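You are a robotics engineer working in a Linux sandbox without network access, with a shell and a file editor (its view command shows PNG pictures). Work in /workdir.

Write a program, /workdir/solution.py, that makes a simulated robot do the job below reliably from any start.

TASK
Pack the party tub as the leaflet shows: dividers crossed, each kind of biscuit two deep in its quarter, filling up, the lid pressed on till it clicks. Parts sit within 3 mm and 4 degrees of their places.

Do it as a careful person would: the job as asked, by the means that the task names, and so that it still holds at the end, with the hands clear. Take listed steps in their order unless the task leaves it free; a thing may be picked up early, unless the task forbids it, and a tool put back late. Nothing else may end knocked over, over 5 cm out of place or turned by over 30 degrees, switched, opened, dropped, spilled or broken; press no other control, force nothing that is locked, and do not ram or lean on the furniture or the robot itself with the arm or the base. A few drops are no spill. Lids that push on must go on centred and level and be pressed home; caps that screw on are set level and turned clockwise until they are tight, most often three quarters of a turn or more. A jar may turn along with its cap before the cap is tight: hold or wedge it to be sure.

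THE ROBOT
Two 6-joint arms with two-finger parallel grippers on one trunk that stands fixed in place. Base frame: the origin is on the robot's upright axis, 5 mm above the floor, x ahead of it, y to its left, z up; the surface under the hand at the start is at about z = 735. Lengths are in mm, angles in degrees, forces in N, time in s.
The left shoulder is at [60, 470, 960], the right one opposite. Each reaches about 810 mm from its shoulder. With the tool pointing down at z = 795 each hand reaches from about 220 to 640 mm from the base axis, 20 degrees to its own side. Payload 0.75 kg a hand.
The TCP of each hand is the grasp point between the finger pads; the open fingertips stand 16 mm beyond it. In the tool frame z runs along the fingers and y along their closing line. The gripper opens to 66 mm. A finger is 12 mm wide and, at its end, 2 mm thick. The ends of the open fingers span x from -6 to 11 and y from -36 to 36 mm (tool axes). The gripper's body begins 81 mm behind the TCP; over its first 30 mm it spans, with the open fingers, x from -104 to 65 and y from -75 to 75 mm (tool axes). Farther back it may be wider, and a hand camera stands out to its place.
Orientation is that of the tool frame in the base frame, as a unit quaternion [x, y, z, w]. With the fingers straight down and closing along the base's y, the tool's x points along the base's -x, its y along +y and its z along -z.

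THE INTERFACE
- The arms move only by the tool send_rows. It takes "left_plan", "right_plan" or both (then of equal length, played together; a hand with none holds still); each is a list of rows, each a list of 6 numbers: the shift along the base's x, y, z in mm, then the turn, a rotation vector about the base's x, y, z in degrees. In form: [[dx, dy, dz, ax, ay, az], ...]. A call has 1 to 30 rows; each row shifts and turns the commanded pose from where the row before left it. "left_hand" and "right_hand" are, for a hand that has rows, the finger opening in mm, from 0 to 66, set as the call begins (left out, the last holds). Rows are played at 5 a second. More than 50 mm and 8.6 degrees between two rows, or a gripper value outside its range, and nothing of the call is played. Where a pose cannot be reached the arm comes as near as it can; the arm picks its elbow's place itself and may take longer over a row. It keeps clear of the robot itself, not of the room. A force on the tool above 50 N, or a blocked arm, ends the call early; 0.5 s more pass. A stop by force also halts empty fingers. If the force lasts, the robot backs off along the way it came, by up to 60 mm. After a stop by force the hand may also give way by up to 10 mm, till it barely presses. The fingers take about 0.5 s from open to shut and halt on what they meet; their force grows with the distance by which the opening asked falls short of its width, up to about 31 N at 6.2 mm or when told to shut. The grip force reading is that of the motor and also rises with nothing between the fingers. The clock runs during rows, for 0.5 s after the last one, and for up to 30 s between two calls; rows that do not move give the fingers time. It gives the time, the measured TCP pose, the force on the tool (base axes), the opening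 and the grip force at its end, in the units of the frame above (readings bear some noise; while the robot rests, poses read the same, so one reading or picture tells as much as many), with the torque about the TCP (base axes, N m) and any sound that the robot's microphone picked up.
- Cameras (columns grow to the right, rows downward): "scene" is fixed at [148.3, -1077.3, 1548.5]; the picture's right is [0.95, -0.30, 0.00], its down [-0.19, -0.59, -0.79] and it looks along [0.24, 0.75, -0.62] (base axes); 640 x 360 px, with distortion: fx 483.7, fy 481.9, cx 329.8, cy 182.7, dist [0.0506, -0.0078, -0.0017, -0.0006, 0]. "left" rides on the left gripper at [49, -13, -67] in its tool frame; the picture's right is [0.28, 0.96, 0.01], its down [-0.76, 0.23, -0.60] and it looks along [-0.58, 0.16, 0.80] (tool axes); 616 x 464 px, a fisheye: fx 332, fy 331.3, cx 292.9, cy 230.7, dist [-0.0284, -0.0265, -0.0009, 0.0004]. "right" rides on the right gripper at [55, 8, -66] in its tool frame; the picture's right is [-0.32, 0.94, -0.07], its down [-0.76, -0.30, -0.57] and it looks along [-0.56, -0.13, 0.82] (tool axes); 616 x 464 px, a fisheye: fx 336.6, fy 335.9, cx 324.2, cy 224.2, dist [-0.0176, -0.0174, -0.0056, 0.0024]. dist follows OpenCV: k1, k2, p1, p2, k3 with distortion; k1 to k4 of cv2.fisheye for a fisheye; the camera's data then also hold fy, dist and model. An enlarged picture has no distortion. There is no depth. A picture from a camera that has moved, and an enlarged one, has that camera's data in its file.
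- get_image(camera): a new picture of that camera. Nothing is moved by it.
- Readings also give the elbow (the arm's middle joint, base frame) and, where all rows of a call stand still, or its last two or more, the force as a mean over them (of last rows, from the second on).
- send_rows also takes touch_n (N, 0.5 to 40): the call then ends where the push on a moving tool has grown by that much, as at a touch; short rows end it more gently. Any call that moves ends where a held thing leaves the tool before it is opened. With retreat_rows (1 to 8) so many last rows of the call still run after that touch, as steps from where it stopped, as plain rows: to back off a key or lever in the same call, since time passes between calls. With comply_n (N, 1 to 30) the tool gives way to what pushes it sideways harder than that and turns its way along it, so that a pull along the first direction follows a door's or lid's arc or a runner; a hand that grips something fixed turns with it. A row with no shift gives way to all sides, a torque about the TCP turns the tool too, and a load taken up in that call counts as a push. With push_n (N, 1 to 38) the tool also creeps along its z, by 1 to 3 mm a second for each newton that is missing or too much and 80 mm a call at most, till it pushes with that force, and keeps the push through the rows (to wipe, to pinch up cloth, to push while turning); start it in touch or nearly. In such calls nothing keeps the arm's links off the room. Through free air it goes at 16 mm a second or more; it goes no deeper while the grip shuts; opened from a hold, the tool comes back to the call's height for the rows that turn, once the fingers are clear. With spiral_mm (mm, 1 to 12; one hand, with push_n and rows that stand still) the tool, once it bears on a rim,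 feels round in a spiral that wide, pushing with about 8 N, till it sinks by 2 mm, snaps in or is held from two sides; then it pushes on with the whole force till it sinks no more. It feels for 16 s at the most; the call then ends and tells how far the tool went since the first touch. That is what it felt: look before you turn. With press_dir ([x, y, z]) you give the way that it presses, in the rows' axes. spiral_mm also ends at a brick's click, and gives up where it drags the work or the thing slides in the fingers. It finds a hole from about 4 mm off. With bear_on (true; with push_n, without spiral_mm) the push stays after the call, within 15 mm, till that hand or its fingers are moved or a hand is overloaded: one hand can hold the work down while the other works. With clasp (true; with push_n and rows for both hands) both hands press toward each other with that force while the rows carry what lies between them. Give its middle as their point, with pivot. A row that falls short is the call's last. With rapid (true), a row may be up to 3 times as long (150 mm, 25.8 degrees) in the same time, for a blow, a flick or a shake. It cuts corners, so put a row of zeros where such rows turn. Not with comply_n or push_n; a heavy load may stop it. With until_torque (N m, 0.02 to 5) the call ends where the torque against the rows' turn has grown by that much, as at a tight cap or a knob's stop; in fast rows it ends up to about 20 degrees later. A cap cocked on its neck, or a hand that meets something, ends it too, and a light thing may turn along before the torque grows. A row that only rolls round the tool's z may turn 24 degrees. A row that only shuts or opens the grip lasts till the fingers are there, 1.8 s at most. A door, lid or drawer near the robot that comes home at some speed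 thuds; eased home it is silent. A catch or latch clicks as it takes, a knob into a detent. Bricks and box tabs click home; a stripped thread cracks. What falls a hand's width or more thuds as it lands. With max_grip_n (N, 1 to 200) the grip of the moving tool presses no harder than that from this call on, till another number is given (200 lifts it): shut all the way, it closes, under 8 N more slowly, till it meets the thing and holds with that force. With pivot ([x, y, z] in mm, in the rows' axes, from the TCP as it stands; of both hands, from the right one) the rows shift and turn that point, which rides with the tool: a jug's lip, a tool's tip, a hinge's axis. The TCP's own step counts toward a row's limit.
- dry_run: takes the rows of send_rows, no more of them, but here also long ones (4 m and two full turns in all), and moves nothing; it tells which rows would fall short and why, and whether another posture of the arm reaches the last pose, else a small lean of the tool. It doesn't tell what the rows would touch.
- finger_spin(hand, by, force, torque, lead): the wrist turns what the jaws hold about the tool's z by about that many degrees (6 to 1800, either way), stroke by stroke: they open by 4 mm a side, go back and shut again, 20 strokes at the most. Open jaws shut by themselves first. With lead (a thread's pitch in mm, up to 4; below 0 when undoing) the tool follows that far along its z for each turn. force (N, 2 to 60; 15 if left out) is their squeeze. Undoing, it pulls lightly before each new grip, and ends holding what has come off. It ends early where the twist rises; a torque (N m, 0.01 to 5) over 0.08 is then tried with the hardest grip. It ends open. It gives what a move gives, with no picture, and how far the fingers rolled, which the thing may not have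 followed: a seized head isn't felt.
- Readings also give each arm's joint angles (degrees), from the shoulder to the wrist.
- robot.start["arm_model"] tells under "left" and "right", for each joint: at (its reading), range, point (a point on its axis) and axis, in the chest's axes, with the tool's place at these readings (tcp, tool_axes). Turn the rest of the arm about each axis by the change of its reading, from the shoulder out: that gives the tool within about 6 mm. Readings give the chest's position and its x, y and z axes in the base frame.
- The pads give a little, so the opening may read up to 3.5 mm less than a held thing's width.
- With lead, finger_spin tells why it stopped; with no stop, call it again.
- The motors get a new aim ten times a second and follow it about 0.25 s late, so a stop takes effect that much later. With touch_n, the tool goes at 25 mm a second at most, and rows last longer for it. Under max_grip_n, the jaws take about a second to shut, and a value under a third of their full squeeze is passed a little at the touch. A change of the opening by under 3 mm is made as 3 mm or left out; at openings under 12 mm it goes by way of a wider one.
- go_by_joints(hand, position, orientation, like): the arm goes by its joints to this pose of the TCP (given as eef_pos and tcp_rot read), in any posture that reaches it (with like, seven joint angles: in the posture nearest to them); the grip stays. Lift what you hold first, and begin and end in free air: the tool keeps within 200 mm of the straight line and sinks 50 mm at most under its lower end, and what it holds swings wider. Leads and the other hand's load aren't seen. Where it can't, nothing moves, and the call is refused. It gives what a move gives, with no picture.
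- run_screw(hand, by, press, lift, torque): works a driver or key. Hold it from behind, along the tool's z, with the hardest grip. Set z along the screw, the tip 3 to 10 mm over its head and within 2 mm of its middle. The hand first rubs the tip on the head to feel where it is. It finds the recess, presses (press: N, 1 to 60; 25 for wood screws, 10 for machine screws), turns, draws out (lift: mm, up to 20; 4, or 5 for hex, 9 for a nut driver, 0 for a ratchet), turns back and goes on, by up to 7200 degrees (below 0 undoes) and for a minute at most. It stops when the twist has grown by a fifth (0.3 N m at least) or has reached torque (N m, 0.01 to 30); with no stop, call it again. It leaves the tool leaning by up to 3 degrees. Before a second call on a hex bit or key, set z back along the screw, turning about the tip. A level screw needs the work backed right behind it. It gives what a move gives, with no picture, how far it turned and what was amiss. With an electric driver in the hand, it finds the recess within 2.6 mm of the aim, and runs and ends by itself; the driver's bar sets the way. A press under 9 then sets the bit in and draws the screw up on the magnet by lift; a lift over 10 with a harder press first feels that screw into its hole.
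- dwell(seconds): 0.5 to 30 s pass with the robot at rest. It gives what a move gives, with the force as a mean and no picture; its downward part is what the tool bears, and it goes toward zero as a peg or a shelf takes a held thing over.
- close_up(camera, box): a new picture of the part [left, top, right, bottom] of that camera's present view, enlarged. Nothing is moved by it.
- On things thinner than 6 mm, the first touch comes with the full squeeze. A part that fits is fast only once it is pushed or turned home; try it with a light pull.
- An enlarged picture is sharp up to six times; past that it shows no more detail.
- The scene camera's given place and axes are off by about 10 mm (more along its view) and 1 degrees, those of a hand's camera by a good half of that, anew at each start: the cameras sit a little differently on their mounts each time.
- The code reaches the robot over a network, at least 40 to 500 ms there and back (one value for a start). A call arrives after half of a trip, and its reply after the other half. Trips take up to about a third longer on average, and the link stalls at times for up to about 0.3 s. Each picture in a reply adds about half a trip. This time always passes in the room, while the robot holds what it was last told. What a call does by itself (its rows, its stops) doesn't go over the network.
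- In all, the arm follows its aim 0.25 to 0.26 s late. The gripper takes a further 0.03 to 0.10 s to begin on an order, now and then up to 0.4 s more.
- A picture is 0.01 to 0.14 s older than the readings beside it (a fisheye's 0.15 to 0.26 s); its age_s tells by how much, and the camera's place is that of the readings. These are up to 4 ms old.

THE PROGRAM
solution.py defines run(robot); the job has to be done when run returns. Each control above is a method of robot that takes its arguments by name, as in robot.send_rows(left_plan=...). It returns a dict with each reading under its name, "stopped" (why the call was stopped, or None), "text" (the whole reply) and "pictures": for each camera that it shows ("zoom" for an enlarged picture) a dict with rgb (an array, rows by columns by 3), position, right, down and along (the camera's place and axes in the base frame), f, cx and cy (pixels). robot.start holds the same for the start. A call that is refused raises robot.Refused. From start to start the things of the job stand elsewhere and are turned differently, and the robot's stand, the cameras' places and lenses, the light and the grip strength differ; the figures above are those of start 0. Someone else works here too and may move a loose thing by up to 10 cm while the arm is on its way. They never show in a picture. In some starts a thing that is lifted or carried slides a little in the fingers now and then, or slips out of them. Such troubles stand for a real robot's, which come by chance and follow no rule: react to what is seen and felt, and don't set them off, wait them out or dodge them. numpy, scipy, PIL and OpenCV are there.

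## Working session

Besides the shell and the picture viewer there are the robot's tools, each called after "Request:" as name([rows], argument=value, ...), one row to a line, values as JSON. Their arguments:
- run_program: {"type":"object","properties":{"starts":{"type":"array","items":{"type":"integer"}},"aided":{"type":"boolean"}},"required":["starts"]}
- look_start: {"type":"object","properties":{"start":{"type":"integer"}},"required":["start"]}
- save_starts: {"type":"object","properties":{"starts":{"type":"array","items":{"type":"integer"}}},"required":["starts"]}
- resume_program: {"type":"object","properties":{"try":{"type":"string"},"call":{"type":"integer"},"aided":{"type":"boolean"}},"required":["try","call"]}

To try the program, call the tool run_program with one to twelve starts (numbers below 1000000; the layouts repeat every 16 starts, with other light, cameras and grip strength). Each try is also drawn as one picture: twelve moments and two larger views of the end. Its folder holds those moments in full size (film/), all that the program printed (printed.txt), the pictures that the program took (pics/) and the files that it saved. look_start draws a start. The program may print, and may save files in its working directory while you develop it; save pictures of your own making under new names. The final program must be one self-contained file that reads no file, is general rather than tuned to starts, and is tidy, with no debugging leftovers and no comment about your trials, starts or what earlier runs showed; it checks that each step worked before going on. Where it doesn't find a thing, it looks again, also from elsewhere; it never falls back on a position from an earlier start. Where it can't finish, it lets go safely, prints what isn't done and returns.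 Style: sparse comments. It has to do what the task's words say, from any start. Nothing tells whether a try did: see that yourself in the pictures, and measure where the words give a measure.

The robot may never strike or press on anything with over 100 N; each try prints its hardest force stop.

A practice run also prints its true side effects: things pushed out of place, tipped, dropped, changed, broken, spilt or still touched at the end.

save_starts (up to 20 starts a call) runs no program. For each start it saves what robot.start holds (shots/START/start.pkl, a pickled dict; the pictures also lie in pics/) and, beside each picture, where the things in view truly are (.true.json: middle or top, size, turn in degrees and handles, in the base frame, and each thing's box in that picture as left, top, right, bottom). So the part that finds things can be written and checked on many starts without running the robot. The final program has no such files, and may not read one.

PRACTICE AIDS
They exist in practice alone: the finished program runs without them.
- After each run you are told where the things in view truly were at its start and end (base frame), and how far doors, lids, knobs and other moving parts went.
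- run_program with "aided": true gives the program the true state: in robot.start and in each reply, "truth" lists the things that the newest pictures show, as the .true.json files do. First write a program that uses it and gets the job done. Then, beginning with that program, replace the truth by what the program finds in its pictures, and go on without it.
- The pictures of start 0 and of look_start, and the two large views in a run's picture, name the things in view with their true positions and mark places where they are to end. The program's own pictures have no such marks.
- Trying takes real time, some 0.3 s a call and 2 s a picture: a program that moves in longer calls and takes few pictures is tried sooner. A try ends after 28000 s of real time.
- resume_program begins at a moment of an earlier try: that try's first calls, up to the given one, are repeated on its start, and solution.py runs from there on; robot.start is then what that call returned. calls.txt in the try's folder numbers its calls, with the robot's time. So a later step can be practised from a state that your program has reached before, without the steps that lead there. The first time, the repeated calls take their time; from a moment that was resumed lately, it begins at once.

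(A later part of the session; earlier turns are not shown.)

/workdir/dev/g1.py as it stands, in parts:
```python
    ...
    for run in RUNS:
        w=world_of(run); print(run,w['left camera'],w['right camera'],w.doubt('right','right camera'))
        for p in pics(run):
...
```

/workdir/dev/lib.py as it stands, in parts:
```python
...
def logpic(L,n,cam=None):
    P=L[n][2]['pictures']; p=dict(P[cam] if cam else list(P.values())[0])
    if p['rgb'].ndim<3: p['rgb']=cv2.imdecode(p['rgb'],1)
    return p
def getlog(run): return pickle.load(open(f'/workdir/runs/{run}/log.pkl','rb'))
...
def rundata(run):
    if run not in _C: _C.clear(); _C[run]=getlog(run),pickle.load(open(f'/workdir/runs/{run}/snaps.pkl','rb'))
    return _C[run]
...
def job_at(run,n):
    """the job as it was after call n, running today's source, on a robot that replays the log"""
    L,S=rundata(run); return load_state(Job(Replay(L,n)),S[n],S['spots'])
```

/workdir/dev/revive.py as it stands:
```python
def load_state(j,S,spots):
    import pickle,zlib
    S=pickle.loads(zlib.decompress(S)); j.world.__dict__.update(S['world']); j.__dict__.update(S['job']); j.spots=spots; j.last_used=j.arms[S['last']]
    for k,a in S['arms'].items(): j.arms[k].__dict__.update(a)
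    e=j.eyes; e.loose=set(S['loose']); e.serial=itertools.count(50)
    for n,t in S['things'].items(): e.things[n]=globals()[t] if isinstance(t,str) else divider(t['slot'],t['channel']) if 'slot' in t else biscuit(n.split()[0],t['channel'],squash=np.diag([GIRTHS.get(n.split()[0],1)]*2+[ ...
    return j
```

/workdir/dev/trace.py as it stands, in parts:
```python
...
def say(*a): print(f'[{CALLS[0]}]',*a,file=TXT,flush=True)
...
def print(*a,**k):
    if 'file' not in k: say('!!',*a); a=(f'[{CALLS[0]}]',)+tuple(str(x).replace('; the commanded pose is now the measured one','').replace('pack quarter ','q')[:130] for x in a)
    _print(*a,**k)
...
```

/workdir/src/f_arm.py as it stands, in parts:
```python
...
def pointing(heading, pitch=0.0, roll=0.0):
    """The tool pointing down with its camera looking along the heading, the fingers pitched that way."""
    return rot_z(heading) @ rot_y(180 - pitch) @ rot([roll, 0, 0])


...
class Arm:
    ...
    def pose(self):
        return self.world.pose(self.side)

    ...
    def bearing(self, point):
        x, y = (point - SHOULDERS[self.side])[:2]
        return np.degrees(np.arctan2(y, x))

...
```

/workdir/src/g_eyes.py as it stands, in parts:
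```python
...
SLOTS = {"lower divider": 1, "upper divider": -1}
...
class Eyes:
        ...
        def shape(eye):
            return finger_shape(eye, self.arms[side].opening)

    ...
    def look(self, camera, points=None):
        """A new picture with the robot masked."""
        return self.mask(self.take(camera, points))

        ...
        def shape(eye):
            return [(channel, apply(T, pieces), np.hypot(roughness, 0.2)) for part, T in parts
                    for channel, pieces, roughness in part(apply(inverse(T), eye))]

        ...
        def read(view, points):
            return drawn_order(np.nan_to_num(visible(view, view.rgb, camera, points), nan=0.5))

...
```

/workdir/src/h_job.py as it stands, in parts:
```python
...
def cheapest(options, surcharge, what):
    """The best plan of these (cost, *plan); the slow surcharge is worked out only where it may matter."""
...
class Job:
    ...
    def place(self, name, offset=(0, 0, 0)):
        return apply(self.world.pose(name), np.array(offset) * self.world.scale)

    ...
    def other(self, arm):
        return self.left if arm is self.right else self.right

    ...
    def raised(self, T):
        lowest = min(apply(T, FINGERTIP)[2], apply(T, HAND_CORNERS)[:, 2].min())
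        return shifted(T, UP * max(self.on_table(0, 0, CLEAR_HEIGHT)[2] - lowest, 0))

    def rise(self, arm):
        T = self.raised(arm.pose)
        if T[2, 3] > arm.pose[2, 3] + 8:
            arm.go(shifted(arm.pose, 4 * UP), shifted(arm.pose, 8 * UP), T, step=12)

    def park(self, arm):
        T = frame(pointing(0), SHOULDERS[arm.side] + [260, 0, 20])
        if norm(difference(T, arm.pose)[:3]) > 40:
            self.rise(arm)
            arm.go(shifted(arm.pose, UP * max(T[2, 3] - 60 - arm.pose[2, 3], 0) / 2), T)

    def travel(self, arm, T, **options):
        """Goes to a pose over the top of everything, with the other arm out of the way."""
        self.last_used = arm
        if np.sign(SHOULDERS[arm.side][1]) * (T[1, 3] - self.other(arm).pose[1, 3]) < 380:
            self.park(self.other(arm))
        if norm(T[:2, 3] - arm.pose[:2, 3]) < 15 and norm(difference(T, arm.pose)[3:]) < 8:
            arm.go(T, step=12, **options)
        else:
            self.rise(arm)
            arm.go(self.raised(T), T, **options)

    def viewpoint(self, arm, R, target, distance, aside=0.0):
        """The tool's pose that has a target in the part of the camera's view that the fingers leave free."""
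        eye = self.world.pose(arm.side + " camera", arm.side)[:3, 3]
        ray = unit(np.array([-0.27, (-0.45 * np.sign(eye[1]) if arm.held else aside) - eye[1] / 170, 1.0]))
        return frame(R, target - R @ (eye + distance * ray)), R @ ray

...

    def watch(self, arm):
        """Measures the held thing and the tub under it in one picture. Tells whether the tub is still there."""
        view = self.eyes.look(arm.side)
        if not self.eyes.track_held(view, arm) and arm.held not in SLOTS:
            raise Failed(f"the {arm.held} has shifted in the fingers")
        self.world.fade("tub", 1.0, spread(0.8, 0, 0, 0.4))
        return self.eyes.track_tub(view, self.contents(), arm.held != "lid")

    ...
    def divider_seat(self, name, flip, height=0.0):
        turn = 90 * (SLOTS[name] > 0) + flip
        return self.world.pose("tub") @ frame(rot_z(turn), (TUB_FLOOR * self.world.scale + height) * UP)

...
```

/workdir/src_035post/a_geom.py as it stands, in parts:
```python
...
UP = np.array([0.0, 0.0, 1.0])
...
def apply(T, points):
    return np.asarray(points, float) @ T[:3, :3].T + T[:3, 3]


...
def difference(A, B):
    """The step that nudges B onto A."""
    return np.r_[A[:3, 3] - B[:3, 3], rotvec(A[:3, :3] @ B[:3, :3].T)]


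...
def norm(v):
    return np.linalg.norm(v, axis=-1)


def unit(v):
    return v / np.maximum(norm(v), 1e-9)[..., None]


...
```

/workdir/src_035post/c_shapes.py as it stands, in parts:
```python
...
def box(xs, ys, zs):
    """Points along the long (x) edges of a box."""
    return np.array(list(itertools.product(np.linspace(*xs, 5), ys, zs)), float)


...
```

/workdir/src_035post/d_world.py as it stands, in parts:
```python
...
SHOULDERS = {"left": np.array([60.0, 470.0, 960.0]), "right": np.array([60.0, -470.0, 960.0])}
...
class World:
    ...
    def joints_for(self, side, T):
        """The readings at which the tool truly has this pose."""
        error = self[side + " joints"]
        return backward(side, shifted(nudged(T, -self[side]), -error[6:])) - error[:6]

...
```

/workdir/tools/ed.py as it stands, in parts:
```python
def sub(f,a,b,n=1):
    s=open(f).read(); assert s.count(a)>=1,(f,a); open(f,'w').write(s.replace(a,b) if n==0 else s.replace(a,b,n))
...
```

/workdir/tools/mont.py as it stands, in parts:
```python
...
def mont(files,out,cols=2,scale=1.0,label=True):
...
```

Request:
run_program(starts=[69,72,35,53,82,81], aided=true)

```text
start 69: the program ran to its end; ended at 208 s after 102 calls; force stops 0; side effects: none; picture: runs/038_start69/film.png
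truly, at the start (base frame, mm): party tub middle [420.0, -34.0, 763.0], turned -67.0 degrees; tub divider middle [434.0, -371.0, 764.0], turned -173.0 degrees; tub divider middle [434.0, -406.0, 764.0], turned -167.0 degrees; pandan biscuit middle [316.0, 181.0, 750.0], turned -135.0 degrees; pandan biscuit middle [292.0, 311.0, 750.0], turned 0.0 degrees; chocolate biscuit middle [249.0, 150.0, 750.0], turned -97.0 degrees; chocolate biscuit middle [319.0, 115.0, 750.0], turned -175.0 degrees; strawberry biscuit middle [233.0, 303.0, 750.0], turned -80.0 degrees; strawberry biscuit middle [309.0, 250.0, 750.0], turned -175.0 degrees; butter biscuit middle [263.0, 99.0, 750.0], turned 115.0 degrees; butter biscuit middle [247.0, 220.0, 750.0], turned 111.0 degrees; tub lid middle [439.0, -258.0, 763.0], turned -80.0 degrees; middle bearing block middle [471.0, 316.0, 762.0], turned -137.0 degrees; lower bearing block middle [395.0, 375.0, 750.0], turned -31.0 degrees; upper bearing block middle [514.0, 382.0, 761.0], turned -131.0 degrees; biscuit tray middle [281.0, 198.0, 746.0], turned -82.0 degrees
truly, at the end (base frame, mm):

start 72: the program ran to its end; ended at 351 s after 233 calls; force stops 0; side effects: none; picture: runs/038_start72/film.png
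truly, at the start (base frame, mm): party tub middle [472.0, -197.0, 766.0], turned -73.0 degrees; tub divider middle [499.0, -559.0, 767.0], turned 158.0 degrees; tub divider middle [494.0, -627.0, 767.0], turned -178.0 degrees; pandan biscuit middle [355.0, -45.0, 752.0], turned -145.0 degrees; pandan biscuit middle [404.0, 99.0, 752.0], turned -150.0 degrees; chocolate biscuit middle [329.0, 151.0, 752.0], turned -147.0 degrees; chocolate biscuit middle [415.0, 190.0, 752.0], turned 60.0 degrees; strawberry biscuit middle [339.0, 88.0, 752.0], turned 22.0 degrees; strawberry biscuit middle [335.0, 17.0, 752.0], turned 159.0 degrees; butter biscuit middle [425.0, 45.0, 752.0], turned -148.0 degrees; butter biscuit middle [421.0, -45.0, 752.0], turned 81.0 degrees; tub lid middle [477.0, -420.0, 766.0], turned 97.0 degrees; biscuit tray middle [387.0, 68.0, 746.0], turned -86.0 degrees; lower bearing block middle [515.0, 206.0, 750.0], turned -60.0 degrees; lower bearing block middle [496.0, 262.0, 750.0], turned -95.0 degrees; middle bearing block middle [580.0, 178.0, 762.0], turned -49.0 degrees
truly, at the end (base frame, mm): party tub middle [482.0, -214.0, 766.0], turned -73.0 degrees; tub divider middle [482.0, -214.0, 763.0], turned -73.0 degrees; tub divider middle [482.0, -214.0, 763.0], turned -163.0 degrees; pandan biscuit middle [355.0, -45.0, 752.0], turned -145.0 degrees; pandan biscuit middle [404.0, 99.0, 752.0], turned -150.0 degrees; chocolate biscuit middle [329.0, 151.0, 752.0], turned -147.0 degrees; chocolate biscuit middle [415.0, 190.0, 752.0], turned 60.0 degrees; strawberry biscuit middle [339.0, 88.0, 752.0], turned 22.0 degrees; strawberry biscuit middle [335.0, 17.0, 752.0], turned 159.0 degrees; butter biscuit middle [425.0, 45.0, 752.0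], turned -148.0 degrees; butter biscuit middle [421.0, -45.0, 752.0], turned 81.0 degrees; tub lid middle [488.0, -430.0, 766.0], turned 100.0 degrees; lid board middle [500.0, -489.0, 752.0], turned -82.0 degrees; handwheel roller middle [479.0, 667.0, 777.0], turned -70.0 degrees; lower bearing block middle [496.0, 262.0, 750.0], turned -95.0 degrees; roller rest middle [515.0, 697.0, 761.0], turned -70.0 degrees
[59] cross the dividers: the lower divider stuck on its way down
[78] cross the dividers: the lower divider stuck on its way down
[119] cross the dividers: the lower divider stuck on its way down
[137] cross the dividers: the lower divider stuck on its way down
[175] cross the dividers: the lower divider stuck on its way down

start 35: the program ran to its end; ended at 191 s after 100 calls; force stops 0; side effects: none; picture: runs/038_start35/film.png
truly, at the start (base frame, mm): party tub middle [486.0, -114.0, 769.0], turned -84.0 degrees; tub divider middle [628.0, -431.0, 771.0], turned -163.0 degrees; tub divider middle [663.0, -468.0, 771.0], turned -136.0 degrees; chocolate biscuit middle [433.0, 33.0, 757.0], turned 94.0 degrees; chocolate biscuit middle [332.0, 154.0, 757.0], turned -49.0 degrees; pandan biscuit middle [431.0, 150.0, 757.0], turned 166.0 degrees; pandan biscuit middle [410.0, 84.0, 757.0], turned -93.0 degrees; strawberry biscuit middle [399.0, 249.0, 757.0], turned -66.0 degrees; strawberry biscuit middle [347.0, 101.0, 757.0], turned -86.0 degrees; butter biscuit middle [334.0, 217.0, 757.0], turned 6.0 degrees; butter biscuit middle [342.0, 6.0, 757.0], turned -169.0 degrees; tub lid middle [576.0, -302.0, 770.0], turned -21.0 degrees; biscuit tray middle [382.0, 133.0, 752.0], turned -84.0 degrees; lower bearing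 block middle [508.0, 288.0, 757.0], turned -56.0 degrees; lower bearing block middle [461.0, 365.0, 757.0], turned -35.0 degrees
truly, at the end (base frame, mm): party tub middle [486.0, -114.0, 769.0], turned -84.0 degrees; tub divider middle [486.0, -114.0, 767.0], turned -84.0 degrees; tub divider middle [486.0, -114.0, 767.0], turned -174.0 degrees; chocolate biscuit middle [433.0, 33.0, 757.0], turned 94.0 degrees; chocolate biscuit middle [332.0, 154.0, 757.0], turned -49.0 degrees; pandan biscuit middle [431.0, 150.0, 757.0], turned 166.0 degrees; pandan biscuit middle [410.0, 84.0, 757.0], turned -93.0 degrees; strawberry biscuit middle [399.0, 249.0, 757.0], turned -66.0 degrees; strawberry biscuit middle [347.0, 101.0, 757.0], turned -86.0 degrees; butter biscuit middle [334.0, 217.0, 757.0], turned 6.0 degrees; butter biscuit middle [342.0, 6.0, 757.0], turned -169.0 degrees; tub lid middle [576.0, -301.0, 770.0], turned -21.0 degrees; lower bearing block middle [461.0, 365.0, 757.0], turned -35.0 degrees; middle bearing block middle [528.0, 437.0, 769.0], turned -78.0 degrees; lower bearing block middle [508.0, 288.0, 757.0], turned -56.0 degrees; handwheel roller middle [397.0, 759.0, 785.0], turned -66.0 degrees

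start 53: the program ran to its end; ended at 215 s after 103 calls; force stops 0; side effects: none; picture: runs/038_start53/film.png
truly, at the start (base frame, mm): party tub middle [420.0, -34.0, 763.0], turned -67.0 degrees; tub divider middle [434.0, -371.0, 764.0], turned -173.0 degrees; tub divider middle [434.0, -406.0, 764.0], turned -167.0 degrees; pandan biscuit middle [316.0, 181.0, 750.0], turned -135.0 degrees; pandan biscuit middle [292.0, 311.0, 750.0], turned 0.0 degrees; chocolate biscuit middle [249.0, 150.0, 750.0], turned -97.0 degrees; chocolate biscuit middle [319.0, 115.0, 750.0], turned -175.0 degrees; strawberry biscuit middle [233.0, 303.0, 750.0], turned -80.0 degrees; strawberry biscuit middle [309.0, 250.0, 750.0], turned -175.0 degrees; butter biscuit middle [263.0, 99.0, 750.0], turned 115.0 degrees; butter biscuit middle [247.0, 220.0, 750.0], turned 111.0 degrees; tub lid middle [439.0, -258.0, 763.0], turned -80.0 degrees; biscuit tray middle [281.0, 198.0, 746.0], turned -82.0 degrees; middle bearing block middle [471.0, 316.0, 762.0], turned -137.0 degrees; lower bearing block middle [395.0, 375.0, 750.0], turned -31.0 degrees; upper bearing block middle [514.0, 382.0, 761.0], turned -131.0 degrees
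truly, at the end (base frame, mm): party tub middle [418.0, -39.0, 763.0], turned -67.0 degrees; tub divider middle [419.0, -39.0, 761.0], turned -67.0 degrees; tub divider middle [418.0, -39.0, 761.0], turned 23.0 degrees; pandan biscuit middle [316.0, 181.0, 750.0], turned -135.0 degrees; pandan biscuit middle [292.0, 311.0, 750.0], turned 0.0 degrees; chocolate biscuit middle [249.0, 150.0, 750.0], turned -97.0 degrees; chocolate biscuit middle [319.0, 115.0, 750.0], turned -175.0 degrees; strawberry biscuit middle [233.0, 303.0, 750.0], turned -80.0 degrees; strawberry biscuit middle [309.0, 250.0, 750.0], turned -175.0 degrees; butter biscuit middle [263.0, 99.0, 750.0], turned 115.0 degrees; butter biscuit middle [247.0, 220.0, 750.0], turned 111.0 degrees; tub lid middle [439.0, -258.0, 763.0], turned -80.0 degrees; lower bearing block middle [404.0, 459.0, 750.0], turned -81.0 degrees; lower bearing block middle [395.0, 375.0, 750.0], turned -31.0 degrees; middle bearing block middle [477.0, 454.0, 762.0], turned -78.0 degrees; upper bearing block middle [514.0, 382.0, 761.0], turned -131.0 degrees

start 82: the program ran to its end; ended at 168 s after 99 calls; force stops 0; side effects: none; picture: runs/038_start82/film.png
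truly, at the start (base frame, mm): party tub middle [314.0, -282.0, 756.0], turned -96.0 degrees; tub divider middle [251.0, -602.0, 758.0], turned 170.0 degrees; tub divider middle [228.0, -672.0, 758.0], turned 171.0 degrees; pandan biscuit middle [259.0, 87.0, 743.0], turned -112.0 degrees; pandan biscuit middle [286.0, 142.0, 743.0], turned -69.0 degrees; chocolate biscuit middle [300.0, 1.0, 743.0], turned -131.0 degrees; chocolate biscuit middle [261.0, -45.0, 743.0], turned -129.0 degrees; strawberry biscuit middle [242.0, 31.0, 743.0], turned 127.0 degrees; strawberry biscuit middle [313.0, 56.0, 743.0], turned -144.0 degrees; butter biscuit middle [353.0, 145.0, 743.0], turned 74.0 degrees; butter biscuit middle [199.0, -48.0, 743.0], turned 100.0 degrees; tub lid middle [252.0, -474.0, 757.0], turned -107.0 degrees; lower bearing block middle [417.0, 98.0, 742.0], turned -45.0 degrees; biscuit tray middle [271.0, 53.0, 738.0], turned -112.0 degrees; middle bearing block middle [501.0, 119.0, 755.0], turned -96.0 degrees; lid board middle [247.0, -549.0, 743.0], turned -99.0 degrees
truly, at the end (base frame, mm): party tub middle [314.0, -282.0, 756.0], turned -95.0 degrees; tub divider middle [314.0, -282.0, 754.0], turned -95.0 degrees; tub divider middle [314.0, -282.0, 754.0], turned 175.0 degrees; pandan biscuit middle [259.0, 87.0, 743.0], turned -112.0 degrees; pandan biscuit middle [286.0, 142.0, 743.0], turned -69.0 degrees; chocolate biscuit middle [300.0, 1.0, 743.0], turned -131.0 degrees; chocolate biscuit middle [261.0, -45.0, 743.0], turned -129.0 degrees; strawberry biscuit middle [242.0, 31.0, 743.0], turned 127.0 degrees; strawberry biscuit middle [313.0, 56.0, 743.0], turned -144.0 degrees; butter biscuit middle [353.0, 145.0, 743.0],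 turned 74.0 degrees; butter biscuit middle [199.0, -48.0, 743.0], turned 100.0 degrees; tub lid middle [252.0, -473.0, 757.0], turned -107.0 degrees; lid board middle [247.0, -548.0, 743.0], turned -99.0 degrees; handwheel roller middle [504.0, 661.0, 771.0], turned -44.0 degrees; lower bearing block middle [434.0, 239.0, 742.0], turned -59.0 degrees; roller rest middle [526.0, 706.0, 754.0], turned -44.0 degrees

start 81: the program ran to its end; ended at 174 s after 96 calls; force stops 0; side effects: none; picture: runs/038_start81/film.png
truly, at the start (base frame, mm): party tub middle [401.0, -345.0, 760.0], turned -95.0 degrees; tub divider middle [297.0, -692.0, 761.0], turned 157.0 degrees; tub divider middle [296.0, -741.0, 761.0], turned 157.0 degrees; pandan biscuit middle [369.0, 54.0, 745.0], turned -62.0 degrees; pandan biscuit middle [418.0, -16.0, 745.0], turned 78.0 degrees; chocolate biscuit middle [352.0, -188.0, 745.0], turned -126.0 degrees; chocolate biscuit middle [436.0, -118.0, 745.0], turned 88.0 degrees; strawberry biscuit middle [368.0, -119.0, 745.0], turned 99.0 degrees; strawberry biscuit middle [437.0, 56.0, 745.0], turned 148.0 degrees; butter biscuit middle [348.0, -25.0, 745.0], turned -80.0 degrees; butter biscuit middle [437.0, -181.0, 745.0], turned 164.0 degrees; tub lid middle [319.0, -558.0, 760.0], turned 2.0 degrees; biscuit tray middle [394.0, -69.0, 740.0], turned -90.0 degrees; lower bearing block middle [542.0, 63.0, 745.0], turned -49.0 degrees; lower bearing block middle [561.0, 150.0, 745.0], turned -45.0 degrees; lid board middle [326.0, -624.0, 746.0], turned -113.0 degrees
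truly, at the end (base frame, mm): party tub middle [401.0, -345.0, 760.0], turned -95.0 degrees; tub divider middle [401.0, -345.0, 757.0], turned -95.0 degrees; tub divider middle [401.0, -345.0, 757.0], turned 174.0 degrees; pandan biscuit middle [369.0, 54.0, 745.0], turned -62.0 degrees; pandan biscuit middle [418.0, -16.0, 745.0], turned 78.0 degrees; chocolate biscuit middle [352.0, -188.0, 745.0], turned -126.0 degrees; chocolate biscuit middle [436.0, -118.0, 745.0], turned 88.0 degrees; strawberry biscuit middle [368.0, -119.0, 745.0], turned 99.0 degrees; strawberry biscuit middle [437.0, 56.0, 745.0], turned 148.0 degrees; butter biscuit middle [348.0, -25.0, 745.0], turned -80.0 degrees; butter biscuit middle [437.0, -181.0, 745.0], turned 164.0 degrees; tub lid middle [319.0, -558.0, 760.0], turned 2.0 degrees; lid board middle [326.0, -625.0, 746.0], turned -113.0 degrees; handwheel roller middle [694.0, 496.0, 772.0], turned -107.0 degrees
```

```bash
cd /workdir && cat tools/mont.py tools/views.py; cat > dev/s1.py <<'E'
exec(open('dev/lib.py').read())
import re
ims=[]
for st in (69,72,35,82):
    run=f'038_start{st}'; L=getlog(run)
    N=[int(m) for m in re.findall(r'\[(\d+)\] SCENE',open(f'runs/{run}/trace.txt').read())]
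    print(st,N,re.findall(r'turn (-?\d+)',open(f'runs/{run}/trace.txt').read()))
    for n in N[:1]+N[2:3]+N[-1:]:
        p=logpic(L,n); im=cv2.resize(p['rgb'][...,::-1],None,fx=.6,fy=.6,interpolation=cv2.INTER_AREA); o=np.zeros((400,400,3),np.uint8); o[:im.shape[0],:im.shape[1]]=im[:400,:400]; ims.append(o)
    print(p['rgb'].shape,p['f'])
cv2.imwrite('view/a.png',np.vstack([np.hstack(ims[i::3]) for i in range(3)]))
E
python3 dev/s1.py
```

```text
import sys, cv2, numpy as np
def mont(files,out,cols=2,scale=1.0,label=True):
    ims=[]
    for f in files:
        im=cv2.imread(f) if isinstance(f,str) else f
        im=cv2.resize(im,None,fx=scale,fy=scale,interpolation=cv2.INTER_AREA if scale<1 else cv2.INTER_CUBIC)
        if label and isinstance(f,str): cv2.putText(im,f[-30:],(3,12),0,0.4,(0,255,255),1)
        ims.append(im)
    h=max(i.shape[0] for i in ims); w=max(i.shape[1] for i in ims)
    rows=(len(ims)+cols-1)//cols
    M=np.zeros((rows*h,cols*w,3),np.uint8)
    for k,i in enumerate(ims):
        M[k//cols*h:k//cols*h+i.shape[0],k%cols*w:k%cols*w+i.shape[1]]=i
    cv2.imwrite(out,M)
if __name__=='__main__':
    mont(sys.argv[4:],sys.argv[1],int(sys.argv[2]),float(sys.argv[3]))
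# views.py run cols scale calls...   (no calls: list)
import sys,pickle,cv2; sys.path.insert(0,'/workdir/tools')
from mont import mont
V=pickle.load(open(f'/workdir/runs/{sys.argv[1]}/views.pkl','rb'))
if len(sys.argv)<3: print(' '.join(f'{n}{c[0]}' for n,c,_ in V))
else: mont([cv2.imdecode(b,1) for a in sys.argv[4:] for n,c,b in V if n==int(a)],'/workdir/view/a.png',int(sys.argv[2]),float(sys.argv[3]))
69 [45, 49, 54, 79, 85, 91] ['10', '60']
(358, 640, 3) 1778.7
72 [44, 47, 53, 62, 66, 73, 103, 107, 112, 122, 126, 131, 161, 165, 170, 178, 182, 187, 215, 218, 223] ['-30', '-30', '-30', '40']
(358, 640, 3) 1784.6
35 [45, 51, 56, 84, 89] ['-80', '0']
(358, 640, 3) 3424.5
82 [46, 50, 55, 80, 84, 89] ['-40', '20']
(358, 640, 3) 1693.3
```

View /workdir/view/a.png

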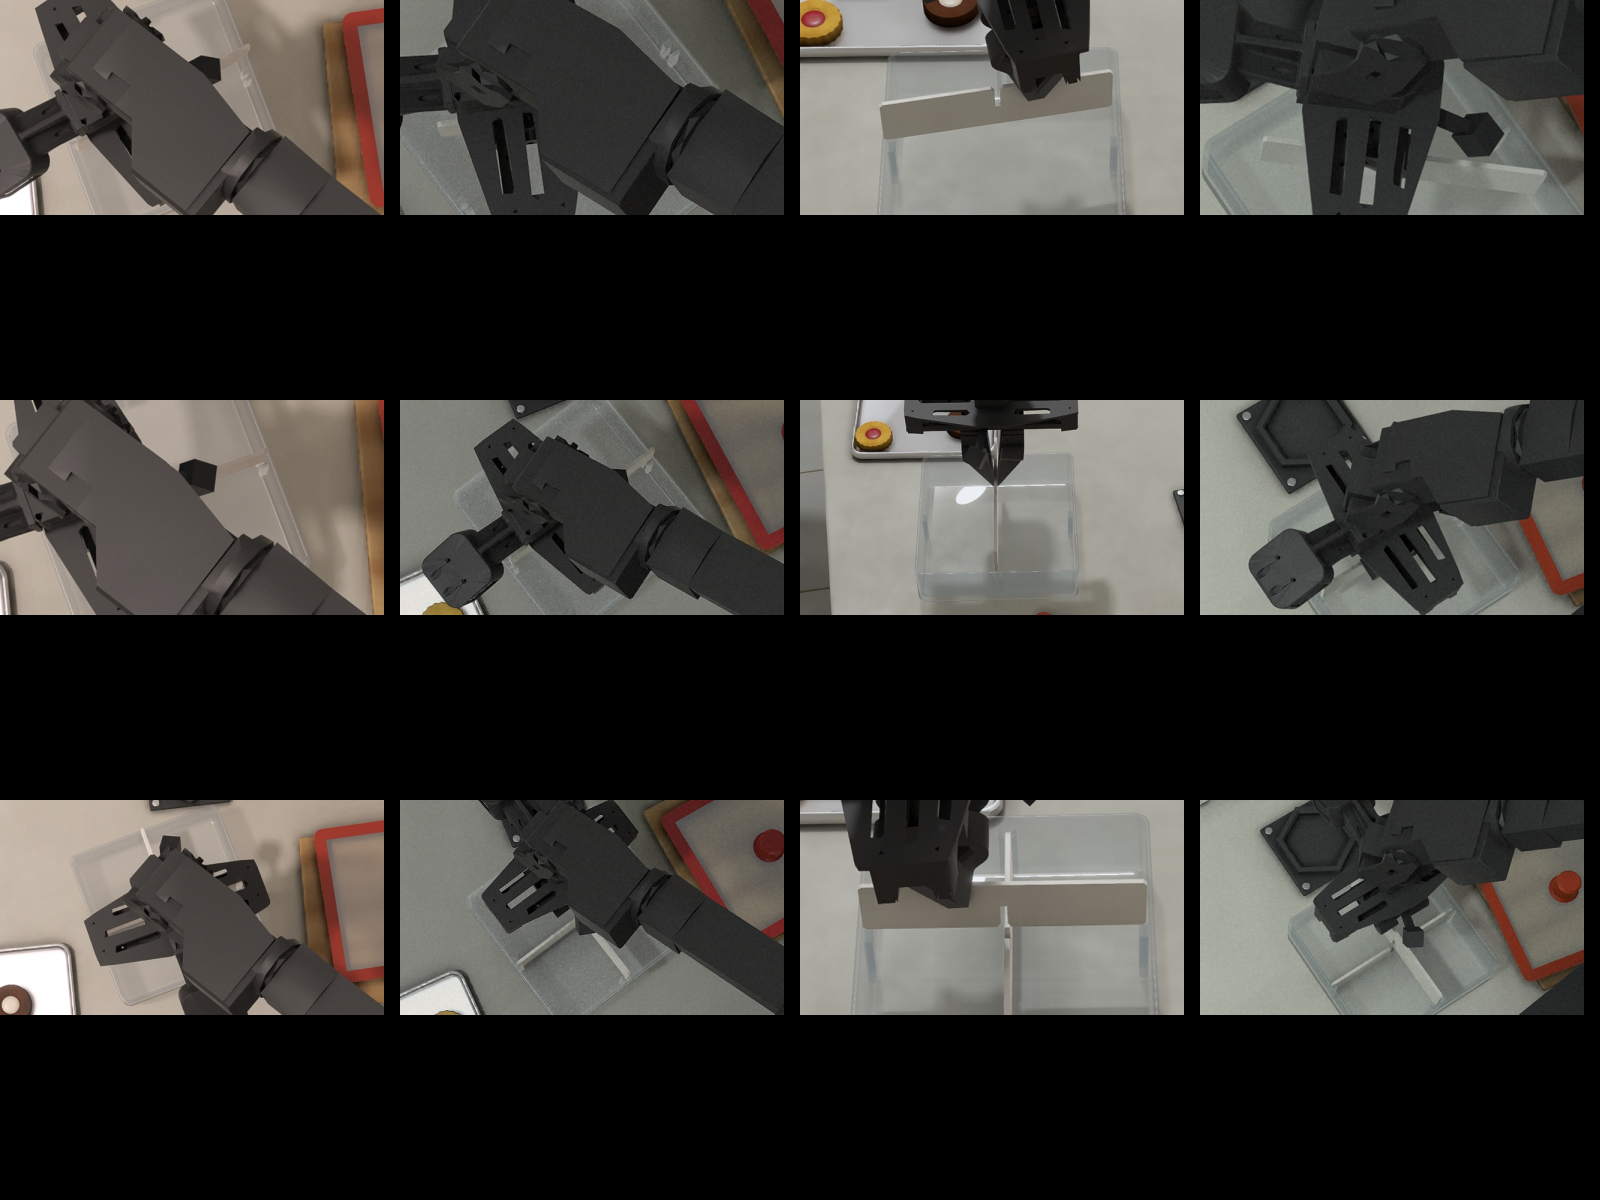

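```bash
cd /workdir && cat > dev/s2.py <<'E'
exec(open('dev/lib.py').read())
ims=[]
for run in ('022_start33','036_start72'):
    L=getlog(run); n0=[i for i,e in enumerate(L) if 'left the tool' in str(e[2].get('stopped'))][0]
    P=[i for i,e in enumerate(L) if e[0]=='get_image' and i>n0]
    print(run,n0,L[n0][2]['right_eef_pos'],P[:8])
    for t in L[P[0]][2].get('truth') or []:
        if 'div' in t['name'] or 'lid' in t['name']: print('  ',t['name'],t['centre'],t['yaw'],t['tilt'],t['foot_top_z'])
    ims+=[logpic(L,n)['rgb'][...,::-1] for n in P[:2]]
print(t)
mont(ims,'view/a.png',2,0.8)
E
python3 dev/s2.py; sed -n 1,140p src/e_search.py
```

```text
022_start33 40 [320.8, -705.6, 912.5] [43, 45, 51, 53, 55, 57, 59, 61]
   tub divider [284.0, -715.0, 752.0] 157.0 111 [744.0, 759.0]
   tub divider [295.0, -743.0, 761.0] 157.0 169 [744.0, 779.0]
   tub lid [319.0, -558.0, 760.0] 2.0 0 [744.0, 777.0]
   lid board [326.0, -625.0, 746.0] -113.0 0 [735.0, 756.0]
036_start72 147 [524.9, -572.0, 855.6] [149, 153, 158, 160, 164, 168, 177, 180]
   tub divider [505.0, -562.0, 767.0] 158.0 0 [749.0, 785.0]
   tub divider [512.0, -634.0, 767.0] -176.0 180 [749.0, 785.0]
   tub lid [486.0, -428.0, 766.0] 100.0 0 [749.0, 783.0]
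   lid board [499.0, -488.0, 752.0] -82.0 0 [741.0, 762.0]
{'name': 'plain roller', 'centre': [561.0, 707.0, 777.0], 'size': [177.0, 40.0, 40.0], 'yaw': -70.0, 'tilt': 9, 'foot_top_z': [754.0, 800.0]}
# ---------------------------------------------------------------- searching a picture

TABLE_AREA = np.array([[100.0, -920.0], [800.0, 540.0]])


def around(points, turns):
    return np.concatenate([np.asarray(points, float) @ rot_z(360 * i / turns).T for i in range(turns)])


class Pattern:
    """Probes of three points each: one on the thing, where the channel is high, and two beside it."""

    def __init__(self, channel, probes, step, yaws, scales=(1.0,)):
        self.channel, self.probes, self.step, self.yaws, self.scales = channel, probes, step, yaws, scales

    def search(self, view, camera, base, scale, centre, radius, count):
        """The best upright poses at height base near the centre, as (score, pose)."""
        low = np.maximum(centre[:2] - radius, TABLE_AREA[0])
        size = np.ceil((np.minimum(centre[:2] + radius, TABLE_AREA[1]) - low) / self.step).astype(int)
        if size.min() < 1:
            return []
        rim = int(1.1 * scale * norm(self.probes[..., :2]).max() / self.step) + 2
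        ground = low + (np.moveaxis(np.indices(size + 2 * rim), 0, -1) - rim) * self.step
        image = np.where(view.cover(self.channel) > 0, np.nan, cv2.blur(view.channels[self.channel], (3, 3)))
        levels = {}
        for z in np.unique(self.probes[..., 2]):
            points = np.dstack([ground, np.full(ground.shape[:2], base + z * scale)])
            levels[z] = sample(image, view.project(apply(inverse(camera), points)))
        # one of the two points beside a clear wall may be seen through it
        beside = np.minimum if self.channel == "tint" else np.maximum
        best, best_yaw = np.zeros(size, np.float32), np.zeros(size)
        for yaw, gain in itertools.product(self.yaws, self.scales):
            cells = np.round(self.probes @ rot_z(yaw).T * scale * gain / self.step).astype(int) + rim
            score = np.zeros(size, np.float32)
            for probe, cell in zip(self.probes, cells):
                on, one, other = (levels[z][i:i + size[0], j:j + size[1]] for z, (i, j, _) in zip(probe[:, 2], cell))
                vote = np.clip(on - beside(one, other), -0.3, 0.5)
                score += cv2.patchNaNs(vote, 0)
            score *= 2 / len(self.probes)
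            best_yaw[score > best] = yaw
            best = np.maximum(best, score)
        smooth = cv2.GaussianBlur(best, (0, 0), 0.8)
        found = []
        while len(found) < count and smooth.max() > 0.1:
            i, j = np.unravel_index(smooth.argmax(), smooth.shape)
            found.append((best[i, j], frame(rot_z(best_yaw[i, j]), [*(low + self.step * np.array([i, j])), base])))
            cv2.circle(smooth, (int(j), int(i)), int(20 / self.step), 0, -1)
        return found


TUB_PATTERN = Pattern("tint", around([[[73, y, 23], [89, y, 47], [84, y, 0]] for y in np.linspace(-60, 60, 9)], 4),
                      3.0, range(0, 90, 5), (0.94, 1.0, 1.06))
LID_PATTERN = Pattern("red", around([[[75, y, 10], [90, y, 10], [60, y, 10]] for y in np.linspace(-55, 55, 6)], 4),
                      3.0, range(0, 90, 5), (0.94, 1.0, 1.06))
DIVIDER_PATTERN = Pattern("pale", around([[[x, 0, 17], [x, 14, 17], [x, -14, 17]] for x in np.linspace(6, 70, 9)], 2),
                          1.5, range(0, 180, 3))
RIDGE_PATTERN = Pattern("shine", around([[[x, 0, 34], [x, 4, 34], [x, -4, 34]] for x in np.linspace(6, 70, 9)], 2),
                        1.0, np.arange(0, 180, 1.5))
BISCUIT_PATTERN = Pattern("colour", around([[[r, 0, 8], [28, 0, 5], [28, 0, 5]] for r in (12, 17)], 12), 2.0, [0])


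KINDS = ("pandan", "butter", "chocolate", "strawberry")
# front left, front right, back right, back left: in the tub, and as drawn on the leaflet
QUARTERS = 39.4 * np.array([[-1, 1], [-1, -1], [1, -1], [1, 1]])
DRAWN_ANGLES = np.radians([198, 295, 20, 112])


def hue_of(rgb):
    red, blue = np.log(rgb[..., 0] / rgb[..., 1]), np.log(rgb[..., 2] / rgb[..., 1])
    return np.degrees(np.arctan2(blue, red)), np.hypot(red, blue)


def kind_mask(rgb, kind):
    """From 0 to 1, how much each pixel has the colour of this kind of biscuit."""
    hue, strength = hue_of(rgb)
    brown = ramp(hue, -68, -56) * ramp(hue, 2, -10) * ramp(rgb[..., 1], 0.5, 0.4)
    low, high = {"pandan": (-142, -91), "butter": (-91, -42), "chocolate": (-70, 5), "strawberry": (-20, 52)}[kind]
    return (ramp(strength, 0.1, 0.26) * ramp(hue, low - 6, low + 6) * ramp(hue, high + 6, high - 6)
            * (brown if kind == "chocolate" else 1 - brown))


def visible(view, image, T, points):
    """Values of an image at points of a frame given in the camera's; NaN where they are covered."""
    pixels = view.project(apply(T, points))
    values = sample(image, pixels)
    values[~(sample(view.hidden, pixels) < 0.5)] = np.nan
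    return values


def biscuit_kind(view, T):
    """The kind of the biscuit at this pose, if it has the colour of one and a filling on top."""
    colours = []
    for points in (ring(15, 11, 24), ring(5, 9, 12)):
        values = visible(view, view.rgb, T, points)
        if np.isnan(values).mean() > 0.6:
            return None
        colours.append(np.nanmedian(values, 0))
    body, filling = colours
    hue, strength = hue_of(body)
    red, green, _ = np.log(filling / body)
    if green < min(red, 0) - 0.17 and -140 < hue < -48:
        return "pandan" if hue < -91 else "butter"
    if strength < 0.14 or green < max(red, 0.1) + 0.1:
        return None
    if red > 0.45:
        return "chocolate" if -70 < hue < 20 else None
    return "strawberry" if -20 < hue < 45 else None


class Sightlines:
    """Rays from several pictures, and for each how much it speaks for a biscuit's dough (1) or against it (-1).
    A guess at a biscuit is its middle and the normal out of its filling."""

    def __init__(self, points, directions, votes, floor):
        self.points, self.directions, self.votes, self.floor = np.float32(points), np.float32(directions), votes, floor
        self.random = np.random.default_rng(0)

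    def cast(self, guesses, every=1, swell=0.0):
        """For each guess and ray: how far along the ray the biscuit is met, and whether dough shows there."""
        points, directions = self.points[::every], self.directions[::every]
        middle, normal = np.split(np.float32(guesses), 2, 1)
        height = normal @ points.T - (normal * middle).sum(1, keepdims=True)
        climb = normal @ directions.T + 1e-6
        a = 1.0001 - climb ** 2
        b = (points * directions).sum(1) - middle @ directions.T - height * climb
        c = norm(points) ** 2 - 2 * middle @ points.T + norm(middle)[:, None] ** 2 - height ** 2
        through, half = -height / climb, (5.3 + swell) / abs(climb)
        depth, top = np.clip(-b / a, through - half, through + half), through + 4.5 / climb
        hit = c + depth * (2 * b + a * depth) < (BISCUIT_RADIUS + swell) ** 2
        filling = (climb < 0) & (c + top * (2 * b + a * top) < FILLING_RADIUS ** 2)
        return np.where(hit, depth, np.inf), hit & ~filling

    def gain(self, guesses, scene, every=1, swell=0.0):
        """How many more votes are explained when a biscuit is added to a scene of (depths, dough)."""
        depth, dough = self.cast(guesses, every, swell)
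        change = (depth < scene[0][::every]) * (dough - np.float32(scene[1][::every]))
        return change @ self.votes[::every] * every

    def added(self, guess, scene):
        (depth,), (dough,) = self.cast([guess])
```

View /workdir/view/a.png

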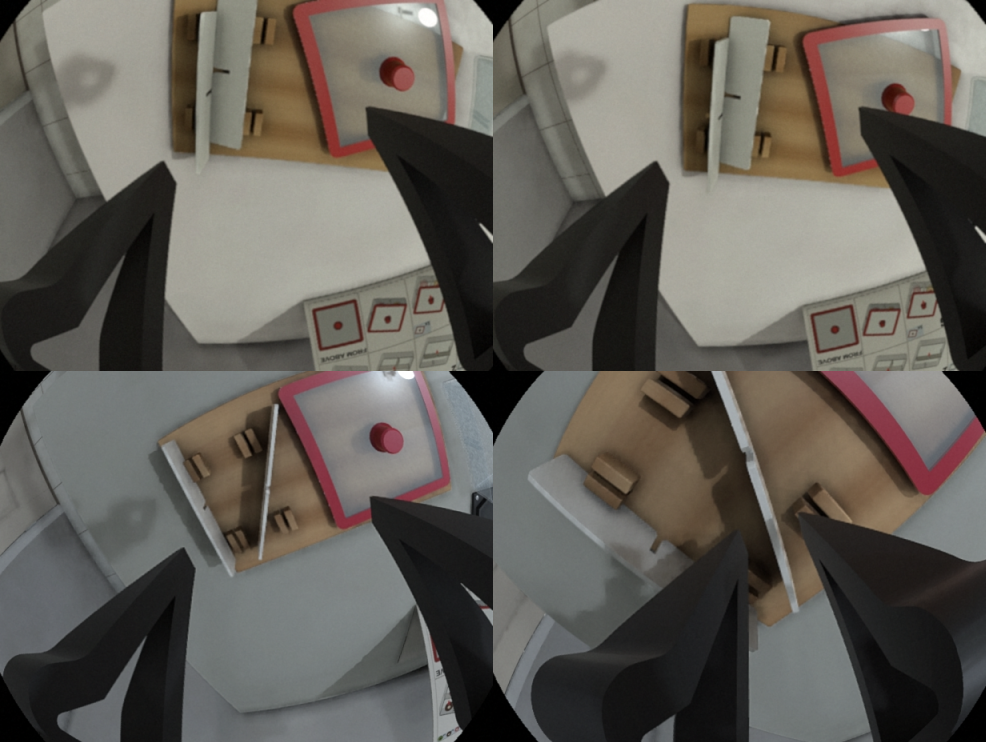

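```bash
cd /workdir && python3 - <<'E'
import sys; sys.path.insert(0,'tools')
from ed import *
f='src/h_job.py'
sub(f,'''        if np.sign(SHOULDERS[arm.side][1]) * (T[1, 3] - self.other(arm).pose[1, 3]) < 380:
            self.park(self.other(arm))
        if norm(T[:2, 3] - arm.pose[:2, 3]) < 15 and norm(difference(T, arm.pose)[3:]) < 8:
            arm.go(T, step=12, **options)
        else:
            self.rise(arm)
            arm.go(self.raised(T), T, **options)
''','''        if norm(T[:2, 3] - arm.pose[:2, 3]) < 15 and norm(difference(T, arm.pose)[3:]) < 8:
            return arm.go(T, step=12, **options)
        if np.sign(SHOULDERS[arm.side][1]) * (T[1, 3] - self.other(arm).pose[1, 3]) < 380:
            self.park(self.other(arm))
        self.rise(arm)
        arm.go(self.raised(T), T, **options)
''')
sub(f,'''    def watch(self, arm):
''','''    def look_from_side(self, arm, middle, normal):
        """Points a camera at an upright face that the other hand holds, from well beyond that hand's reach."""
        options = []
        for turn, lean, distance in itertools.product(range(-90, 91, 10), range(30, 56, 5), range(400, 641, 40)):
            T, ray = self.viewpoint(arm, pointing(arm.bearing(middle) + turn, lean), middle, distance)
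            options.append((distance / 10 + abs(turn) / 6 + 10 / (abs(ray @ normal) + 0.01), T))
        arm.go(*cheapest(options, arm.barrier, "a viewpoint"), opening=66)

    def watch(self, arm):
''')
E
cat > dev/s3.py <<'E'
exec(open('dev/lib.py').read())
for st in (73,74,75,76,77,78,79,80,81,82):
    run=f'037_start{st}'; L,S=rundata(run); n=[k for k in S if k!='spots' and k>44][0]; j=job_at(run,n)
    out=[]
    for name in SLOTS:
        T=j.divider_seat(name,0,50); m=apply(T,17*UP)
        def go(P,**k):
            c=(P@j.world.pose('left camera','left'))[:3,3]; out.append(f'{P[:3,3].round()} q{j.world.joints_for("left",P)[3:].round()} d{norm(c-m):.0f} slant {abs(unit(c-m)@T[:3,1]):.2f} el {np.degrees(np.arcsin(unit(c-m)[2])):.0f}'.replace('.00',''))
        j.left.go=go; j.look_from_side(j.left,m,T[:3,1])
    print(st,m[:2].round(),*out)
E
python3 dev/s3.py | sed -E 's/ +/ /g'
```

```text
73 [ 400.00 -210.00] [ 260 31 978] q[ 12 12 -14] d400 slant 0.57 el 25 [ 260 31 978] q[ 12 12 -14] d400 slant 0.71 el 25
74 [ 403.00 -181.00] [ 501 111 945] q[-56 81 103] d400 slant 0.59 el 20 [ 256 57 996] q[ 8 19 -8] d400 slant 0.85 el 30
75 [ 347.00 -273.00] [ 251 -78 1038] q[ 3 52 -5] d400 slant 0.48 el 40 [276 -11 973] q[-46 19 55] d400 slant 0.80 el 25
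76 [ 358.00 -157.00] [ 247 20 1051] q[ 4 55 -4] d400 slant 0.39 el 45 [ 261 106 966] q[-64 18 79] d400 slant 0.84 el 25
77 [ 445.00 -156.00] [ 272 39 1007] q[ 27 35 -36] d400 slant 0.53 el 35 [ 300 81 983] q[ 5 17 -2] d400 slant 0.75 el 30
78 [329.00 -79.00] [ 485 180 948] q[-50 95 116] d400 slant 0.47 el 20 [ 282 220 948] q[-77 46 123] d400 slant 0.92 el 20
79 [ 439.00 -222.00] [ 284 25 968] q[ 15 9 -19] d400 slant 0.61 el 25 [ 329 48 968] q[-57 18 67] d400 slant 0.77 el 25
80 [383.00 -69.00] [ 256 123 1032] q[ 5 43 -3] d400 slant 0.53 el 40 [ 272 190 965] q[-65 24 86] d400 slant 0.76 el 25
81 [ 396.00 -346.00] [274 -84 962] q[10 13 -7] d400 slant 0.48 el 25 [274 -84 962] q[10 13 -7] d400 slant 0.77 el 25
82 [ 315.00 -287.00] [ 240 -94 1053] q[-1 68 -1] d400 slant 0.34 el 45 [264 -11 967] q[-54 22 64] d400 slant 0.86 el 25
```

```bash
cd /workdir && python3 - <<'E'
import sys; sys.path.insert(0,'tools')
from ed import *
f='src/h_job.py'
sub(f,'def viewpoint(self, arm, R, target, distance, aside=0.0):','def viewpoint(self, arm, R, target, distance, aside=0.0, ahead=0.27):')
sub(f,'np.array([-0.27, (-0.45','np.array([-ahead, (-0.45')
sub(f,'''range(30, 56, 5), range(400, 641, 40)):
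            T, ray = self.viewpoint(arm, pointing(arm.bearing(middle) + turn, lean), middle, distance)''','''range(10, 31, 5), range(400, 641, 40)):
            T, ray = self.viewpoint(arm, pointing(arm.bearing(middle) + turn, lean), middle, distance, ahead=0.8)''')
sub(f,'abs(turn) / 6 + 10 / (abs','abs(turn) / 10 + 15 / (abs')
E
python3 dev/s3.py | sed -E 's/ +/ /g'
cat > dev/x.py <<'E'
_w0=Job.watch
def _w(s,arm):
    if arm.held in SLOTS:
        T=s.divider_seat(arm.held,0,60); s.look_from_side(s.left,T[:3,3],T[:3,1])
        s.eyes.look('left',s.place(arm.held,box((-90,90),(-20,20),(-20,70)))); say('SCENE',arm.held)
    return _w0(s,arm)
Job.watch=_w
def _stop(s): pass
Job.pack_biscuits=Job.close_tub=_stop
def _r(s): raise SystemError
Job.recover=_r
E
tools/build.sh dev/x.py dev/trace.py
```

```text
73 [ 400.00 -210.00] [231 -1 976] q[ 7 61 -23] d400 slant 0.64 el 31 [ 355 80 927] q[-27 45 53] d400 slant 0.89 el 21
74 [ 403.00 -181.00] [ 508 110 926] q[-30 81 89] d400 slant 0.60 el 21 [ 247 87 926] q[ 3 27 -3] d400 slant 0.92 el 21
75 [ 347.00 -273.00] [241 -35 967] q[ 2 59 -4] d400 slant 0.51 el 31 [ 329 12 920] q[-23 44 48] d400 slant 0.89 el 21
76 [ 358.00 -157.00] [ 233 69 989] q[ 3 62 -2] d400 slant 0.42 el 36 [ 264 125 916] q[-19 29 37] d400 slant 0.87 el 21
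77 [ 445.00 -156.00] [ 235 11 988] q[ 12 68 -36] d400 slant 0.62 el 36 [ 331 131 912] q[-19 29 38] d400 slant 0.88 el 21
78 [329.00 -79.00] [ 489 177 926] q[-28 85 108] d400 slant 0.47 el 21 [ 287 220 926] q[-34 40 77] d400 slant 0.92 el 21
79 [ 439.00 -222.00] [ 246 1 948] q[ 10 47 -27] d400 slant 0.70 el 26 [ 382 79 922] q[-29 42 54] d400 slant 0.87 el 21
80 [383.00 -69.00] [ 244 149 988] q[ 3 61 -1] d400 slant 0.55 el 36 [ 320 222 915] q[-33 40 73] d400 slant 0.86 el 21
81 [ 396.00 -346.00] [271 -66 915] q[ 5 37 -2] d400 slant 0.48 el 21 [322 -49 915] q[-9 40 24] d400 slant 0.87 el 21
82 [ 315.00 -287.00] [228 -46 989] q[-1 74 -0] d400 slant 0.38 el 36 [ 265 5 916] q[-18 37 30] d400 slant 0.89 el 21
2404 solution.py
```

```bash
cd /workdir && sed -i 's/range(10, 31, 5), range(400, 641, 40)/range(10, 26, 5), range(400, 641, 40)/' src/h_job.py && tools/build.sh dev/x.py dev/trace.py
```

```text
2404 solution.py
```

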